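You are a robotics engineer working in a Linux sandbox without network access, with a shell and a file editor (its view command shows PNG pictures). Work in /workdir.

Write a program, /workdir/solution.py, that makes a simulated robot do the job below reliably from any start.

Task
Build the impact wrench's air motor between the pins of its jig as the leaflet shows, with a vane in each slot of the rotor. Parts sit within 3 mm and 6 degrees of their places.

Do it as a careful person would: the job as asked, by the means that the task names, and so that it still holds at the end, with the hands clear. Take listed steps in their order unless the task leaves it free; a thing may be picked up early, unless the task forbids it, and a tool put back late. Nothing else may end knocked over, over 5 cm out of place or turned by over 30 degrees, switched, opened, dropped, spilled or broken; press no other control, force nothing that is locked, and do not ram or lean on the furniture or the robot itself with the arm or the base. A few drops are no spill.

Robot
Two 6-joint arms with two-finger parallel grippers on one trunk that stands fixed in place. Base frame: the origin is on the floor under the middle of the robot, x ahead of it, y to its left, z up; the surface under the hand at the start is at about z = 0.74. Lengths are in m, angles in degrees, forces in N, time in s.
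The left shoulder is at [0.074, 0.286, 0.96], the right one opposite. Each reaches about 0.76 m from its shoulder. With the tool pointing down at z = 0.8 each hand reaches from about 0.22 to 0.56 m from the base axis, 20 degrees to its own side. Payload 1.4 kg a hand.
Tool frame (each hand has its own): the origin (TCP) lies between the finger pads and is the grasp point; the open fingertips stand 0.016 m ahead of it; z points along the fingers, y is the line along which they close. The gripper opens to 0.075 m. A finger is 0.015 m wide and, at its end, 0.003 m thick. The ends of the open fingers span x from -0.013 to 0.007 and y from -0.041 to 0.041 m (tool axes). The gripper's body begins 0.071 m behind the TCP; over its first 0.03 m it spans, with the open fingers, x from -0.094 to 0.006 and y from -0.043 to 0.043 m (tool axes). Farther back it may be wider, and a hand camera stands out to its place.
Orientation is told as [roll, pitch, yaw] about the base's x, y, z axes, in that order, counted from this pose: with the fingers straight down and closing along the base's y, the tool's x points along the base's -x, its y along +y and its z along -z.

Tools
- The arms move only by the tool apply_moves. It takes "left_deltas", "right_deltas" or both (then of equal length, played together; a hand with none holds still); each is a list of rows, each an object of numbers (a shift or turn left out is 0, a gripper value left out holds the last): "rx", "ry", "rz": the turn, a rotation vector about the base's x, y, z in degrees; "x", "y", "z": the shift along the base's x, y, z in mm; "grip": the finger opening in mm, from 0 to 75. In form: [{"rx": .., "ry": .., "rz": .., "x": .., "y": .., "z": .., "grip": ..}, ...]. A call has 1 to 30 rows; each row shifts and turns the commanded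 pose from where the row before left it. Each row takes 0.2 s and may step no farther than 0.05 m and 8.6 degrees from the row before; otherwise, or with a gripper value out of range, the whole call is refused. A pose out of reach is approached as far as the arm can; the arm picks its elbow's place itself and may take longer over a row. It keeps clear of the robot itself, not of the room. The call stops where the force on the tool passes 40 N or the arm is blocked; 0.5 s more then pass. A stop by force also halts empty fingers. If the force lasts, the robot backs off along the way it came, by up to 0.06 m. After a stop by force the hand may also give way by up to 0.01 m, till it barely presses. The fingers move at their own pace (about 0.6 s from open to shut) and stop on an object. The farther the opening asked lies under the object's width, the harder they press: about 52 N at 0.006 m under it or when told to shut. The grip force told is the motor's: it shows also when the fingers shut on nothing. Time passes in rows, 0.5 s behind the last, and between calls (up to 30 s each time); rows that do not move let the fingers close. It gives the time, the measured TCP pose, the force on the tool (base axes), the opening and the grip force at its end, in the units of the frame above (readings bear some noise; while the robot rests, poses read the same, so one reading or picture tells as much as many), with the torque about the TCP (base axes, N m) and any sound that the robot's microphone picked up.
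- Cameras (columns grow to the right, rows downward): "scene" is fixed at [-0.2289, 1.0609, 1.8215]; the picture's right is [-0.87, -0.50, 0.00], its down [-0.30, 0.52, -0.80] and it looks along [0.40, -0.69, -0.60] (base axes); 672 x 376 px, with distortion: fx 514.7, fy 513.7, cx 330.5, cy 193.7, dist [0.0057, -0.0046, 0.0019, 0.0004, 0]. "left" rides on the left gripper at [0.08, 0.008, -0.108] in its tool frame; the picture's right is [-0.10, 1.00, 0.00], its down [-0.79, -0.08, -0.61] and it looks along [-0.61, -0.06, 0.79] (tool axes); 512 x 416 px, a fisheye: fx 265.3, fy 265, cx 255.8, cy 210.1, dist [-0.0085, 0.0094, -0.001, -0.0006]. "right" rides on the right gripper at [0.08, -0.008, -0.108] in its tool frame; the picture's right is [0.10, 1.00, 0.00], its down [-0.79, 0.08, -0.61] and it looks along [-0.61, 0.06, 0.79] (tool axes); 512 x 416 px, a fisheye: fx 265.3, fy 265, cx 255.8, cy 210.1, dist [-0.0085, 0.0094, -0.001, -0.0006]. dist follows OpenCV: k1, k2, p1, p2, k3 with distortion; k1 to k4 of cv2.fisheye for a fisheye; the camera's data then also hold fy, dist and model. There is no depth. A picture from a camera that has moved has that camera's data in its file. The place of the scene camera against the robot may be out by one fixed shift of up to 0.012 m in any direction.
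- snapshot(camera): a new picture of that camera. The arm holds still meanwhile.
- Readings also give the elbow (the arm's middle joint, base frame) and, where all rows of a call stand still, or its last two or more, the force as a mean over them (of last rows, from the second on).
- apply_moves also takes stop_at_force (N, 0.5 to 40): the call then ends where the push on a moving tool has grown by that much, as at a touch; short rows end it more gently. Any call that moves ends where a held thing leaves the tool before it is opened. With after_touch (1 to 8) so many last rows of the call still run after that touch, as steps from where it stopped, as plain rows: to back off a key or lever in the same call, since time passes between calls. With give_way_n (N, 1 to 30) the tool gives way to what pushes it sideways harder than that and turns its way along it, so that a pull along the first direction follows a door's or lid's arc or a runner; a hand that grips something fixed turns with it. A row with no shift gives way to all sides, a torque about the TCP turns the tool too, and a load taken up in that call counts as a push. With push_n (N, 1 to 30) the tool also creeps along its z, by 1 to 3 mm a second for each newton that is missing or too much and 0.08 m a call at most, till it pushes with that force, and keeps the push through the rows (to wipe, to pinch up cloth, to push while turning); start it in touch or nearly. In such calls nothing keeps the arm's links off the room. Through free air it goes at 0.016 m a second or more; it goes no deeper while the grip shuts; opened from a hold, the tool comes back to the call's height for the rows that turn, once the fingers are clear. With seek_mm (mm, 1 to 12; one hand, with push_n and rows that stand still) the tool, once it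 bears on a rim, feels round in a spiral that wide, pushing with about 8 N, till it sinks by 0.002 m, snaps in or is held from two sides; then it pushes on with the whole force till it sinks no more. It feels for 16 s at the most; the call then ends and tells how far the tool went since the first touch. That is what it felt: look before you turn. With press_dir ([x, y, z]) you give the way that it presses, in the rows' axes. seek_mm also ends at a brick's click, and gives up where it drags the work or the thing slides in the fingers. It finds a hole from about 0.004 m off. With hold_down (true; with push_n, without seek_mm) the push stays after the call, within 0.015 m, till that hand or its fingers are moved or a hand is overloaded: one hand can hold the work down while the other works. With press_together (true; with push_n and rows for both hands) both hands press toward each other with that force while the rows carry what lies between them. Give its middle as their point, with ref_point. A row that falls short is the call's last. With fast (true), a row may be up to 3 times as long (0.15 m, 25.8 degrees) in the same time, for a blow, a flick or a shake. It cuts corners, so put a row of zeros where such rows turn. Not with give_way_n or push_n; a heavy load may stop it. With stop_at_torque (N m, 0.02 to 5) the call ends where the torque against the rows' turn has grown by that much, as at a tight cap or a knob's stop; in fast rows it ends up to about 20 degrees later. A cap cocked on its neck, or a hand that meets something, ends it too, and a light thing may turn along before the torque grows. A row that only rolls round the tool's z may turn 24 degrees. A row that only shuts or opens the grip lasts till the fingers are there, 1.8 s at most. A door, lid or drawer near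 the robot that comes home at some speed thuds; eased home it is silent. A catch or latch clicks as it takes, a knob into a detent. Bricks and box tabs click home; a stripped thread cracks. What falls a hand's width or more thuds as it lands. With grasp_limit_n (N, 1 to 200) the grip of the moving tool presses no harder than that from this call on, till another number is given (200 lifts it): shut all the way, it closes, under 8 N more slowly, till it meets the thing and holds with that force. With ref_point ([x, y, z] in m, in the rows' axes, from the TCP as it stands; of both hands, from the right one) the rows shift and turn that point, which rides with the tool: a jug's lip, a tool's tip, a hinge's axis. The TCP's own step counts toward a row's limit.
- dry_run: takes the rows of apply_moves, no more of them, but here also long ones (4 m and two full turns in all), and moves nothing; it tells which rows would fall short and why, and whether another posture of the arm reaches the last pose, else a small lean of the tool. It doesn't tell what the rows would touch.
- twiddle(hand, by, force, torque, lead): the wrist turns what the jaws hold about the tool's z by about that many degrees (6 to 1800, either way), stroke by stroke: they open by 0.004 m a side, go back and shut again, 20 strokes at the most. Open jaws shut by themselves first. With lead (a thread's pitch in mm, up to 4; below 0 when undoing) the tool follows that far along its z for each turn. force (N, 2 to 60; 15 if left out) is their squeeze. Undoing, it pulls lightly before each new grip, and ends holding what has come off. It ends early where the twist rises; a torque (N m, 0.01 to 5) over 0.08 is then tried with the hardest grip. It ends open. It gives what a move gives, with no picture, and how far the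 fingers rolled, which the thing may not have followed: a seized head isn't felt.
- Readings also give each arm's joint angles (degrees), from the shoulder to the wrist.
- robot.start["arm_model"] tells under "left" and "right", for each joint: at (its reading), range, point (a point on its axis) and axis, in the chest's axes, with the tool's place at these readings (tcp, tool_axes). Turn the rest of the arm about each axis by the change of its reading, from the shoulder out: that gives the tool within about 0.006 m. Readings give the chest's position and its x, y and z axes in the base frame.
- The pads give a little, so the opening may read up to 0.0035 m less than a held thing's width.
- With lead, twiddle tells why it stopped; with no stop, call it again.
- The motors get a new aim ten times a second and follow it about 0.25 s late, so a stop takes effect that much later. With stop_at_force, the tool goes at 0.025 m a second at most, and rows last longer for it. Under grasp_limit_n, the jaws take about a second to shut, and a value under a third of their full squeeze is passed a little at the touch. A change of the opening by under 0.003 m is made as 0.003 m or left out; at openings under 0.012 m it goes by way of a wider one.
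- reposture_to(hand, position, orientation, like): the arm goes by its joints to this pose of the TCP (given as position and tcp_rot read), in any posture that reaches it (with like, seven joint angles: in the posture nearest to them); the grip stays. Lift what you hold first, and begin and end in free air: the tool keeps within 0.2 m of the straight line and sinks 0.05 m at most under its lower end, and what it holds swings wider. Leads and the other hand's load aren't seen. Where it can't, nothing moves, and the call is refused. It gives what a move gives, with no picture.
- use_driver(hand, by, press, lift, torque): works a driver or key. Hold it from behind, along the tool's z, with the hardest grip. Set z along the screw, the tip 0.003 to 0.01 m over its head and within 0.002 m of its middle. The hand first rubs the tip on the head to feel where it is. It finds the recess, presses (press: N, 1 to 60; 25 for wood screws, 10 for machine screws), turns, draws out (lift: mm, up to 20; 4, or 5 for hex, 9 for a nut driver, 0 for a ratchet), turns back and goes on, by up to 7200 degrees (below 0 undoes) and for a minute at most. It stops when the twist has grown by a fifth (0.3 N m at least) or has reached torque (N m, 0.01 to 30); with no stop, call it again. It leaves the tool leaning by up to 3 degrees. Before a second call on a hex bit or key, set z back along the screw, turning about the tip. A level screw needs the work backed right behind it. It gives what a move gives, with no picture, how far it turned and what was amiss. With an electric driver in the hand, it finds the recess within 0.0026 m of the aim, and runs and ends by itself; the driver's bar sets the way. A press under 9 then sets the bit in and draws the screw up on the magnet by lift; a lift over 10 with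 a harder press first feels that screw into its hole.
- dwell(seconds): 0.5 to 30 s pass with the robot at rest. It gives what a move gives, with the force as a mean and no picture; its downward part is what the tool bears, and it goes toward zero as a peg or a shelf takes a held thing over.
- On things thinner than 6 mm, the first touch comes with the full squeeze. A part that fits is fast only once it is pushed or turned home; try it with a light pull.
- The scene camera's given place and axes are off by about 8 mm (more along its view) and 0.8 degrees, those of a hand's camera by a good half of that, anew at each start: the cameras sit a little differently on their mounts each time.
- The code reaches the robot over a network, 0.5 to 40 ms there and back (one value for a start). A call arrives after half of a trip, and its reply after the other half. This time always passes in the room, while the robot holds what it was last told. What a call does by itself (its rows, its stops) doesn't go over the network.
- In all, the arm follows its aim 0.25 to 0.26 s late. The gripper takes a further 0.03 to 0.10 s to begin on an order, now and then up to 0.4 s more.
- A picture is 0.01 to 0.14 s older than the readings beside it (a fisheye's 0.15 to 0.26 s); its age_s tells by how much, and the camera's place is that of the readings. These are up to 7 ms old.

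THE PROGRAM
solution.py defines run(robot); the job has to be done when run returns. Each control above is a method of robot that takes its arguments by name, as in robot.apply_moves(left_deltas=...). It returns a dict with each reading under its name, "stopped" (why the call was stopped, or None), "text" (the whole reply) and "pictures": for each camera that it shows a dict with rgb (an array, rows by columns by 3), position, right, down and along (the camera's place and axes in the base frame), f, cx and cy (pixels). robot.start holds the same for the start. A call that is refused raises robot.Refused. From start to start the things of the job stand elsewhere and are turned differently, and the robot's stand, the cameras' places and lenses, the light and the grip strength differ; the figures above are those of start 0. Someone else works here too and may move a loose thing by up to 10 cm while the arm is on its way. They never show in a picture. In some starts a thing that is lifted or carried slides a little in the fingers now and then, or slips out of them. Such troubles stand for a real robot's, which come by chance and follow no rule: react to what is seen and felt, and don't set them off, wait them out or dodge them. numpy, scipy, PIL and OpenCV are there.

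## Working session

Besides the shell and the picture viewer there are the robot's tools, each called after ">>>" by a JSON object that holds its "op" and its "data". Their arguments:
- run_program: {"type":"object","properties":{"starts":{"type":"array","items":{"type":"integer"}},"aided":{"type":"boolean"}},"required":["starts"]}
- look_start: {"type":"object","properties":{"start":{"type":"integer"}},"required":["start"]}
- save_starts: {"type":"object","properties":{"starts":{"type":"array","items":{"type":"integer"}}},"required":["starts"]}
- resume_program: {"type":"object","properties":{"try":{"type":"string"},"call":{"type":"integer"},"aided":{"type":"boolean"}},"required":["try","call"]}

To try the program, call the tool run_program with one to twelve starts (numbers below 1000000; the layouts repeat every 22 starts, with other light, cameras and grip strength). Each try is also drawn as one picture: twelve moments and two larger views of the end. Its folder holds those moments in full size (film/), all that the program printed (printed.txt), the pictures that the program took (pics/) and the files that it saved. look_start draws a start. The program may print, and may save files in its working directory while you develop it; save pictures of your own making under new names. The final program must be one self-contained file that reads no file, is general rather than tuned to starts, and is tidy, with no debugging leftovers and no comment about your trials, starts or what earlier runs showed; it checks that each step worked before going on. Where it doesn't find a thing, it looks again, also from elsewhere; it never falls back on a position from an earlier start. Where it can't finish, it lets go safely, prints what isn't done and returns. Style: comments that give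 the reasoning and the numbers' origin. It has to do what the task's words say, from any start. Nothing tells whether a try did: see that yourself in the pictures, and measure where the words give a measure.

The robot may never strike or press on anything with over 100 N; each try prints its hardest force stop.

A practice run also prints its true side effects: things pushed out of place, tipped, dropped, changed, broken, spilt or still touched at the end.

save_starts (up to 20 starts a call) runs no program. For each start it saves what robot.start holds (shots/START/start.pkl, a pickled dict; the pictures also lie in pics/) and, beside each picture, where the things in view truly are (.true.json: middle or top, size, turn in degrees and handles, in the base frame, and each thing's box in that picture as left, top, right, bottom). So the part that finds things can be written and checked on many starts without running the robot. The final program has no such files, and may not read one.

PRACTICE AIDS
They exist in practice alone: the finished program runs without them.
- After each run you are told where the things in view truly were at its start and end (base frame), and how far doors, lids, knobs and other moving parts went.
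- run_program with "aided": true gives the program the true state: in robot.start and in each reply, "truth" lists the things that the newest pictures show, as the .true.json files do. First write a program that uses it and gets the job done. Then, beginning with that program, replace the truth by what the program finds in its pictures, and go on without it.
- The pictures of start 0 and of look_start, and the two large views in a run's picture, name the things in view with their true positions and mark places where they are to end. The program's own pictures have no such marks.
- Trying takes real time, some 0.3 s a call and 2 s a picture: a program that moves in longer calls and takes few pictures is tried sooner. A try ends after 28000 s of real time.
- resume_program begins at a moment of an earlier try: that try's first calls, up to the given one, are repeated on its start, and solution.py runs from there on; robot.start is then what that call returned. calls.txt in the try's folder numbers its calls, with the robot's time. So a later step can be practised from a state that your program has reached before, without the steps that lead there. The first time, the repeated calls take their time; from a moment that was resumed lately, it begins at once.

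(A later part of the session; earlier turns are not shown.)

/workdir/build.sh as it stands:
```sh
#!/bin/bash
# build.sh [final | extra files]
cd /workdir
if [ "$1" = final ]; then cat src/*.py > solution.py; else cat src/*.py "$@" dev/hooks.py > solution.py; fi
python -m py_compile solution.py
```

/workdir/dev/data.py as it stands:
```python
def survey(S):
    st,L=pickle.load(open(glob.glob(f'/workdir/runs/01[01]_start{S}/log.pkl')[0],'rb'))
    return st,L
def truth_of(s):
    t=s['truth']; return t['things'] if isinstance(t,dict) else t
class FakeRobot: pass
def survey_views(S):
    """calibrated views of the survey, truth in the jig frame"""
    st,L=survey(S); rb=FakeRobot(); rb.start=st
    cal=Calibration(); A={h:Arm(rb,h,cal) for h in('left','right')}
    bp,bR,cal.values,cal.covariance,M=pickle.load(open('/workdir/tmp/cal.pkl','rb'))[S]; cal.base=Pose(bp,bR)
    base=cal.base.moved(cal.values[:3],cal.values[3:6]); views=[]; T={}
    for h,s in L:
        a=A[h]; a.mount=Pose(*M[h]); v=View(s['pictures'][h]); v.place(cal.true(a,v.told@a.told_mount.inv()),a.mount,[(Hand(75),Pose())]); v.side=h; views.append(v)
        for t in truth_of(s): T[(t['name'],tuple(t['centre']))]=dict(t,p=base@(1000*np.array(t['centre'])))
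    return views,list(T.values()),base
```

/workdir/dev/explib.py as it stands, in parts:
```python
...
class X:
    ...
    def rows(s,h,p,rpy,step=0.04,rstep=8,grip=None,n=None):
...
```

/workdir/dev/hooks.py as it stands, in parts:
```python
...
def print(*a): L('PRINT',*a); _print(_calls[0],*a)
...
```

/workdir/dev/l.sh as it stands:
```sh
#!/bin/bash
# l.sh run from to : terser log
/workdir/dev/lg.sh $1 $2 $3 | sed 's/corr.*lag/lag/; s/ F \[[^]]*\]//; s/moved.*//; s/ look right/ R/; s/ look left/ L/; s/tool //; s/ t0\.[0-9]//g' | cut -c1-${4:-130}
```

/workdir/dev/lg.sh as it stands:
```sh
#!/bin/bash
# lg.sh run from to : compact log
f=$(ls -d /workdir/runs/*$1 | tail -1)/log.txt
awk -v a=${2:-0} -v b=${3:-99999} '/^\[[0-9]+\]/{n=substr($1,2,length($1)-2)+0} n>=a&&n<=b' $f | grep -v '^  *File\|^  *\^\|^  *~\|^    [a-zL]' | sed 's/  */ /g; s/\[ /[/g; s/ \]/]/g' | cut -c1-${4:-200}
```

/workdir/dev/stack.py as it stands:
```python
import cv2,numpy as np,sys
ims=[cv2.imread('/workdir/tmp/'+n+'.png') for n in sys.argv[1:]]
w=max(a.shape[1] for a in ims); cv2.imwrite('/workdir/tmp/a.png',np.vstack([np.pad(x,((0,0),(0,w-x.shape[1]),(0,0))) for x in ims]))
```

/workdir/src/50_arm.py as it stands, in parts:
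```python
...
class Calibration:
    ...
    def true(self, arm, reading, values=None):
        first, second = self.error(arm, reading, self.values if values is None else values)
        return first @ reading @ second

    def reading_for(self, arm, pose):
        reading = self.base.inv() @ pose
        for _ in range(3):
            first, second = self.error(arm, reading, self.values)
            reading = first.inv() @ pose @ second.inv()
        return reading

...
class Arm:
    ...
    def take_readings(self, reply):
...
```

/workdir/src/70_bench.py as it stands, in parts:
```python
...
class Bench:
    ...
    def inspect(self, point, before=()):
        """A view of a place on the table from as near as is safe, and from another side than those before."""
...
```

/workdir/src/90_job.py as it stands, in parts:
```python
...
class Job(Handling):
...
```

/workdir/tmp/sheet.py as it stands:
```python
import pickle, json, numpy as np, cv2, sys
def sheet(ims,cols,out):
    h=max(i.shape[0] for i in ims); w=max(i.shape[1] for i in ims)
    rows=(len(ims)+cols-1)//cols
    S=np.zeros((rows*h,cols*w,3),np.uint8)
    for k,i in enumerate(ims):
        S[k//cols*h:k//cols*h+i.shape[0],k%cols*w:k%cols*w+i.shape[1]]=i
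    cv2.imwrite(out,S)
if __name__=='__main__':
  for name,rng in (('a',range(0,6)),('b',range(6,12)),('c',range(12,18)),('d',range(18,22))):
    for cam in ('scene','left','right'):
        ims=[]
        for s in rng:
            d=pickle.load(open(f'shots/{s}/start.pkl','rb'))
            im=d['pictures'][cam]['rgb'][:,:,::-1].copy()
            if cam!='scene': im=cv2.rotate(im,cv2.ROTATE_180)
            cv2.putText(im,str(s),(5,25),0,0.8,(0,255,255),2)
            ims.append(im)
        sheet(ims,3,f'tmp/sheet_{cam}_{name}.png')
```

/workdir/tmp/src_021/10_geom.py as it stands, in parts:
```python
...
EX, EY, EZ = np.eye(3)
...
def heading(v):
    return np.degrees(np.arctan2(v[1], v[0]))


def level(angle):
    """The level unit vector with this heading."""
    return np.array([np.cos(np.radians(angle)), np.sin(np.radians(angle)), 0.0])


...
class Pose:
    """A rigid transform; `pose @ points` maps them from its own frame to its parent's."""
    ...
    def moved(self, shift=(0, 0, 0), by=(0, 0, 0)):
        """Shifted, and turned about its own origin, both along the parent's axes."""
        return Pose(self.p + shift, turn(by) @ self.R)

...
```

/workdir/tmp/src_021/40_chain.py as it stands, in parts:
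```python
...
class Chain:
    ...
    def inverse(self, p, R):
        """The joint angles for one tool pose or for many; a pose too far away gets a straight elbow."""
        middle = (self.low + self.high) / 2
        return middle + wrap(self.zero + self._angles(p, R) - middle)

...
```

View /workdir/runs/026_start212/film.png

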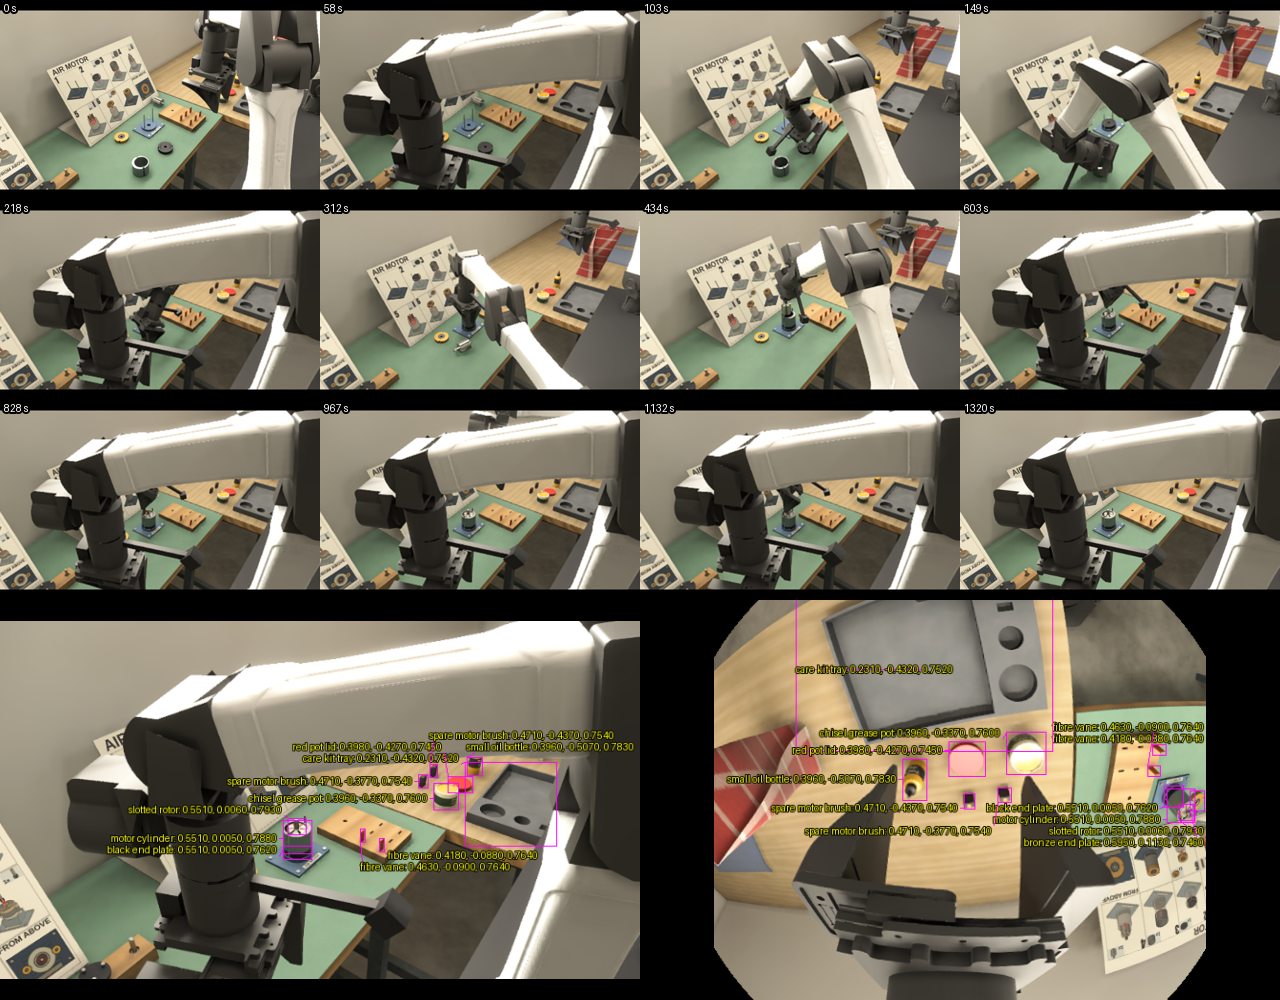

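```bash
cd /workdir && cat dev/common.py | sed -n 1,42p | cut -c1-170 | grep -n "class FakeRobot" -A8; cat > dev/ck.py <<'E'
# load a checkpoint into an offline Job whose robot follows its aims exactly
exec(open('/workdir/dev/common.py').read())
class _Un(pickle.Unpickler):
    def persistent_load(s,i): return None if i[0]=='@' else globals()[i]
def checkpoint(run,n):
    job=Job.__new__(Job); job.__dict__.update(_Un(open(glob.glob(f'/workdir/runs/*{run}/ck{n}.pkl')[-1],'rb')).load()); return job
def att(T): z=T.R[:,2]; yaw=heading(np.cross(T.R[:,1],EZ)); return f'{yaw:4.0f}/{np.degrees(np.arctan2(z@level(yaw),-z[2])):2.0f}'
def dry(job,show=True):
    def follow(self,aims,pace,turning=6):
        for a in aims:
            if show: print(self.side[0],a.p.round(),att(a),self.chain.inverse(a.p,a.R).round())
        self.aim=self.reading=aims[-1]
    Arm.follow=follow
E
cat > tmp/k5.py <<'E'
exec(open('/workdir/dev/ck.py').read())
j=checkpoint('026_start212',193); arm=j.arms[0]; print(arm.chain.low,arm.chain.high); print('after stop',arm.reading.p.round(),att(arm.reading),arm.chain.inverse(arm.reading.p,arm.reading.R).round(), 'true',j.calibration.true(arm,arm.reading).p.round())
V=pickle.load(open('/workdir/runs/026_start212/views.pkl','rb')); T=Pose(*V[188]['tool']).moved(EZ*20)
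arm.aim=arm.reading=j.calibration.reading_for(arm,T); arm.slack=np.zeros(6); dry(j); j.look=lambda a:None
print([ (p.p.round(),att(p)) for p in arm.failed_at]); j.inspect(np.zeros(3))
E
python tmp/k5.py
```

```text
[-173.  -88.   30.  -88. -178. -118.] [148. 118. 175.  88.  -2. 118.]
after stop [540.  25. 845.]  -17/19 [-30.  72.  22.  68. -94. -13.] true [-14.  20. 105.]
[(array([ -2.,   1., 129.]), ' -12/50')]
l [499. 143. 866.]   70/-42 [ -3.  67.  43.  86. -51. -68.]
l [501. 131. 865.]   62/-37 [ -5.  68.  39.  86. -55. -63.]
l [506. 119. 864.]   54/-31 [ -8.  71.  31.  87. -59. -57.]
l [506. 109. 864.]   45/-25 [-11.  68.  33.  83. -63. -52.]
l [508.  97. 863.]   35/-18 [-13.  67.  33.  80. -68. -46.]
l [513.  85. 862.]   26/-10 [-16.  67.  32.  78. -72. -41.]
l [518.  73. 861.]   16/-2 [-19.  66.  33.  74. -76. -36.]
l [526.  59. 860.]    7/ 6 [-22.  66.  32.  71. -80. -30.]
l [534.  45. 860.]   -2/12 [-24.  65.  33.  66. -84. -25.]
l [544.  30. 859.]   -9/19 [-27.  65.  32.  63. -88. -19.]
l [549.  17. 858.]  -16/24 [-30.  62.  39.  55. -92. -14.]
l [554.   5. 857.]  -22/29 [-32.  60.  45.  47. -96.  -8.]
l [554.   5. 857.]  -22/29 [-32.  60.  45.  47. -96.  -8.]
```

```bash
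cd /workdir && echo /workdir/runs/026_start212/ck182.pkl > tmp/resume.txt && cat > tmp/x1.py <<'E'
_play=Arm.play
def play(self,rows):
    if _calls[0]<191: return _play(self,rows)
    r=self.robot.r.dry_run(left_deltas=rows[:30]); print(r['text'][-300:])
    for row in rows:
        o=self.robot.apply_moves(left_deltas=[row]); self.take_readings(o)
        print([l[-90:] for l in o['text'].split('\n') if 'short' in l],np.round(o['left_joint angles']),self.chain.inverse(self.reading.p,self.reading.R).round(),self.reading.p.round(),self.force.round())
    raise SystemExit
Arm.play=play
E
./build.sh tmp/x1.py
```

```text
(no output)
```

>>> {"op": "resume_program", "data": {"try": "026_start212", "call": 182}}

```text
start 212: the program ran to its end; ended at 321 s after 36 calls; force stops 0; side effects: none; picture: runs/027_start212/film.png
truly, at the start (base frame, m): black end plate middle [0.432, 0.063, 0.746], turned -136.0 degrees; motor cylinder middle [0.44, 0.189, 0.76], turned 153.0 degrees; slotted rotor middle [0.622, -0.148, 0.758], turned 87.0 degrees; bronze end plate middle [0.595, 0.113, 0.746], turned -62.0 degrees; fibre vane middle [0.418, -0.088, 0.764], turned -92.0 degrees; fibre vane middle [0.463, -0.09, 0.764], turned -92.0 degrees; fibre vane middle [0.417, -0.123, 0.764], turned -92.0 degrees; fibre vane middle [0.462, -0.125, 0.764], turned -92.0 degrees; fibre vane middle [0.415, -0.158, 0.764], turned -92.0 degrees; fibre vane middle [0.46, -0.16, 0.764], turned -92.0 degrees; vane rack middle [0.48, -0.125, 0.749], turned -92.0 degrees; chisel grease pot middle [0.396, -0.337, 0.76], turned -90.0 degrees; care kit tray middle [0.231, -0.432, 0.752], turned -90.0 degrees; spare motor brush middle [0.471, -0.377, 0.754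], turned -90.0 degrees; red pot lid middle [0.398, -0.427, 0.745], turned 90.0 degrees; spare motor brush middle [0.471, -0.437, 0.754], turned -90.0 degrees
truly, at the end (base frame, m): black end plate middle [0.551, 0.005, 0.762], turned -90.0 degrees; motor cylinder middle [0.551, 0.005, 0.788], turned -90.0 degrees; slotted rotor middle [0.493, 0.114, 0.758], turned 163.0 degrees; bronze end plate middle [0.595, 0.113, 0.746], turned -62.0 degrees; fibre vane middle [0.418, -0.088, 0.764], turned -92.0 degrees; fibre vane middle [0.463, -0.09, 0.764], turned -92.0 degrees; fibre vane middle [0.417, -0.123, 0.764], turned -92.0 degrees; fibre vane middle [0.462, -0.125, 0.764], turned -92.0 degrees; fibre vane middle [0.415, -0.158, 0.764], turned -92.0 degrees; fibre vane middle [0.46, -0.16, 0.764], turned -92.0 degrees; vane rack middle [0.48, -0.125, 0.749], turned -92.0 degrees; air motor leaflet middle [0.75, 0.006, 0.873], turned -89.0 degrees; care kit tray middle [0.231, -0.432, 0.752], turned -90.0 degrees; small oil bottle middle [0.396, -0.507, 0.783], turned -90.0 degrees; chisel grease pot middle [0.396, -0.337, 0.76], turned -90.0 degrees; red pot lid middle [0.398, -0.427, 0.745], turned 90.0 degrees
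. -1.]
200 [] [10. 72.  0. 26. 87. 61. 51.] [-10.  72.  26.  87. -61. -51.] [508. 106. 866.] [-6.  1. -0.]
201 [] [12. 73.  0. 22. 88. 64. 49.] [-12.  73.  22.  88. -63. -49.] [509. 100. 867.] [-0.  1.  1.]
202 [] [13. 70.  0. 27. 84. 66. 46.] [-13.  70.  27.  84. -66. -46.] [509.  95. 864.] [ 5. -2. -2.]
203 [] [14. 72.  0. 23. 85. 67. 43.] [-14.  71.  24.  85. -67. -43.] [510.  90. 866.] [-2.  0.  1.]
204 [] [16. 73.  0. 19. 86. 70. 41.] [-16.  73.  19.  86. -70. -41.] [514.  84. 867.] [-4.  1.  1.]
205 [] [17. 74.  0. 17. 84. 72. 38.] [-17.  73.  17.  84. -72. -38.] [519.  76. 867.] [-2.  0.  1.]
206 [] [19. 71.  0. 22. 81. 74. 35.] [-19.  70.  23.  80. -74. -35.] [517.  70. 864.] [-5.  2.  0.]
207 [] [20. 72.  0. 19. 81. 76. 33.] [-20.  71.  20.  80. -76. -33.] [522.  65. 865.] [-1.  1.  0.]
208 [] [21. 73.  0. 16. 80. 78. 30.] [-21.  72.  18.  78. -78. -30.] [528.  57. 866.] [-2.  1.  1.]
209 [] [23. 74.  0. 16. 79. 80. 28.] [-23.  73.  18.  78. -80. -28.] [527.  51. 861.] [ 2. -1. -3.]
210 [] [24. 73.  0. 15. 76. 82. 25.] [-24.  72.  17.  75. -82. -25.] [536.  42. 865.] [-2.  1.  2.]
211 [] [26. 74.  0. 15. 75. 84. 22.] [-26.  73.  16.  75. -84. -22.] [537.  36. 860.] [ 0. -1. -1.]
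212 [" (row 1: the arm can't take that pose from this posture; short by 0.011 m and 5.0 degrees)"] [26. 74.  0. 15. 75. 84. 22.] [-26.  73.  17.  74. -84. -22.] [536.  36. 860.] [ 1. -1. -1.]
213 [] [27. 69.  0. 24. 69. 87. 20.] [-27.  69.  25.  69. -87. -20.] [537.  31. 858.] [-0.  0. -1.]
214 [] [28. 68.  0. 27. 65. 89. 17.] [-28.  67.  27.  65. -89. -17.] [542.  23. 861.] [-4.  2. -1.]
215 [] [30. 66.  0. 32. 61. 91. 14.] [-30.  66.  31.  61. -91. -14.] [544.  16. 859.] [-4.  2. -1.]
216 [] [31. 64.  0. 36. 57. 93. 12.] [-31.  64.  36.  57. -93. -12.] [546.  10. 859.] [-7.  4. -2.]
217 [] [31. 64.  0. 36. 57. 93. 12.] [-31.  63.  36.  56. -93. -12.] [547.  10. 860.] [-1.  1. -1.]
^^^^^^^^^^^^^^^^^
  File "solution.py", line 1358, in inspect
    self.travel(self.arms[side], Pose(p[choice], R[choice]))
    ~~~~~~~~~~~^^^^^^^^^^^^^^^^^^^^^^^^^^^^^^^^^^^^^^^^^^^^^
  File "solution.py", line 1181, in travel
    arm.travel(pose)
    ~~~~~~~~~~^^^^^^
  File "solution.py", line 971, in travel
    self.follow(across + [self.aim_for(pose)], pace=30, turning=8)
    ~~~~~~~~~~~^^^^^^^^^^^^^^^^^^^^^^^^^^^^^^^^^^^^^^^^^^^^^^^^^^^
  File "solution.py", line 924, in follow
    self.play(rows)
    ~~~~~~~~~^^^^^^
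  File "solution.py", line 1837, in play
    raise SystemExit
SystemExit
```

```bash
cd /workdir && dev/l.sh 026_start205 252 266 150 | tail -12; dev/l.sh 026_start208 170 182 150| tail -12; dev/l.sh 026_start202 385 399 150 | tail -12; dev/l.sh 026_start211 110 126 150 | grep -v grip; python dev/show.py 026_start205 3 440 265 Rotor; cp tmp/a.png tmp/b.png; python dev/show.py 026_start202 3 440 395,398 Vane; python dev/stack.py b a;  cp tmp/a.png tmp/b.png; python dev/show.py 026_start212 3 440 170,173,182; python dev/stack.py b a
```

```text
[258] slot 31 True
[258] STEP ['vane'] 6 
[258] plan vane right merit 61 pick yaw 90 lean 36 set yaw 30 lean 35 goal [10.5 6.4 53.1] y-150.0 1.4s
[258] plan rotor left merit 50 pick yaw -59 lean 35 set yaw 0 lean 35 goal [-0.2 0.2 28.1] y150.0 0.2s
[258] >> close_on
[262] L A [-3.4 5.6 119.4] lag [0.5 0.4 0.6] open 34.2 
[262] see_seated rotor True 0.73/141 [-0.3 -0.1 28.] y91.5 
[265] L A [-4.3 6.9 99.1] lag [-1. 0.5 0.4] open 34.2 
[265] see_seated rotor False 0.38/160 [0.5 -1.5 28.5] y81.9 
[265] << TROUBLE close_on the rotor is not where it was
[265] PRINT the rotor is not where it was; looking again
[265] STEP ['vane'] 6 doubt
[172] R A [-1.5 -2.5 101.3] lag [-0.7 0.1 -0.] open 34.2 
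[172] see_seated rotor True 0.63/150 [-0. -0.2 28.] y-2.1 
[175] R A [-0.9 -2.7 92.5] lag [0. -0.7 1.1] open 34.2 
[175] see_seated rotor True 0.60/171 [0.1 -0. 28.1] y-2.6 
[178] R A [-2.2 -1.6 90.3] lag [-0.3 0.2 0.5] open 34.2 
[178] see_seated rotor True 0.62/167 [-0.2 0.5 28.1] y0.8 
[181] R A [-1. -1.8 90.9] lag [0.4 0.2 0.9] open 34.2 
[181] see_seated rotor False 0.25/121 [-3. -4. 27.1] y17.3 
[181] << TROUBLE close_on the rotor is not where it was
[181] PRINT the rotor is not where it was; looking again
[181] STEP ['vane'] 7 doubt
[387] see_seated rotor True 0.79/143 [0.1 -0.1 28.2] y148.8 
[389] >> let_go
[393] L A [-5.5 0. 117.1] lag [-0.1 -0. -2.4] open 19.2 
[393] see_seated rotor True 0.78/156 [-0.5 -0.4 28.2] y-151.3 
[393] plan vane right merit 69 pick yaw 76 lean 26 set yaw 29 lean 25 goal [10.3 5.6 53.2] y-151.3 0.2s
[393] >> close_on
[398] R A [-68.9 -117.6 78.2] lag [-0.3 -0.9 1.7] open 23.7 
[398] see rack True 0.57/133 [-16.6 -162.7 -0.4] y-104.4 t1.3 
[398] see vane False
[398] << TROUBLE close_on the vane is not where it was
[398] PRINT the vane is not where it was; looking again
[398] STEP ['vane'] 3 doubt
[110] R A [-4.7 -6. 113.5] lag [-1.3 0.6 1.] open 53.6 held [-0.3 -0.2 78.8] y-90.1
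[110] miss [0.2 -0.3 1.3 0.2 0.4 -0.1]
[110] << lower 1.3
[110] >> seat [0. 0. 28.] y-90.0
[110] >> lower [0. 0. 28.] y-90.0
[113] R A [-3.7 -5.1 67.8] lag [-0.7 0.3 3.7] open 53.6 held [0.1 0.7 33.] y-90.9
[113] miss [-0.7 0.1 5. -0.9 0.3 -0.9]
[113] << lower 5.0
[113] >> lower [0. 0. 25.] y-90.0
[116] R A [-3.7 -5.1 67.9] lag [-1. 0.6 6.3] open 53.6 held [0.1 0.6 33.1] y-90.9
[116] miss [-0.6 0.1 8.1 -0.9 0.2 -0.9]
[116] << lower 8.1
[116] >> lower [0. 0. 25.] y-90.0
[119] R A [-3.6 -5. 67.8] lag [-0.9 1.1 6.2] open 53.6 held [0.1 0.5 33.] y-90.7 t1.0
[119] miss [-0.5 0.1 8. -1. 0. -0.7]
[119] << lower 8.0
[119] >> lower [0. 0. 22.] y-90.0
[123] R A [-3.4 -4.3 67.2] lag [-0.9 1.8 8.2] open 53.6 held [0.6 1.6 32.5] y-90.2
[123] miss [-1.6 0.6 10.5 -0.5 0.5 -0.2]
[123] << lower 10.5
[123] << TROUBLE seat the cylinder doesn't go down to its seat
[126] R A [-5.3 -5.7 129.7] lag [-1.3 -0.6 -0.7] open 53.6 held [-2.1 -1.1 91.2] y-89.9 t1.5
[126] >> enter [0. 0. 84.5] y-90.0
[126] >> align [0. 0. 87.5] y-90.0Traceback (most recent call last):
  File "/workdir/dev/show.py", line 27, in <module>
    im=draw(load_view(V[n]),int(sys.argv[3]),sys.argv[5] if len(sys.argv)>5 and sys.argv[5]!='-' else None,len(sys.argv)<7); cv2.putText(im,f'{run[-6:]}:{n}',(4,14),0,.5,(0,255,255),1); ims.append(im)
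                      ~^^^
KeyError: 395
```

View /workdir/tmp/a.png

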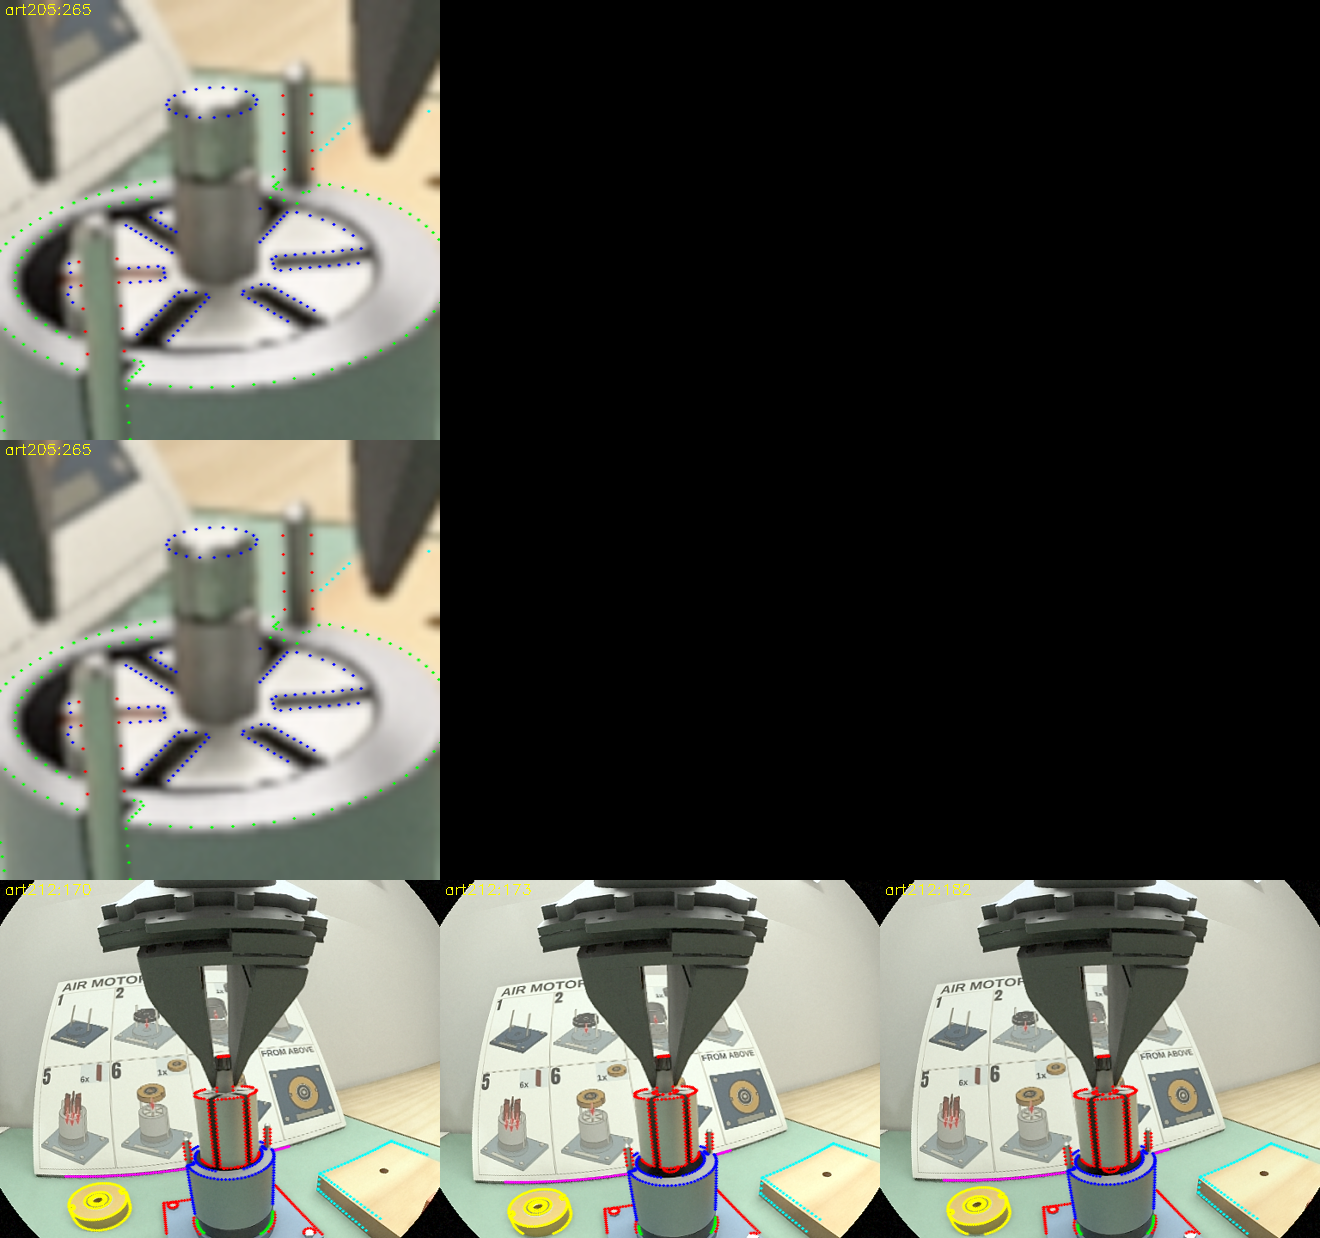

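```bash
cd /workdir && ls && cat build.sh && wc -l src/*
```

```text
__pycache__
build.sh
dev
pics
runs
shots
solution.py
src
start0
tmp
#!/bin/bash
# build.sh [final | extra files]
cd /workdir
if [ "$1" = final ]; then cat src/*.py > solution.py; else cat src/*.py "$@" dev/hooks.py > solution.py; fi
python -m py_compile solution.py
   78 src/10_geom.py
  118 src/20_shapes.py
  237 src/25_parts.py
  297 src/30_view.py
   63 src/40_chain.py
  191 src/50_arm.py
  141 src/60_find.py
  261 src/70_bench.py
  230 src/80_moves.py
  213 src/90_job.py
 1829 total
```

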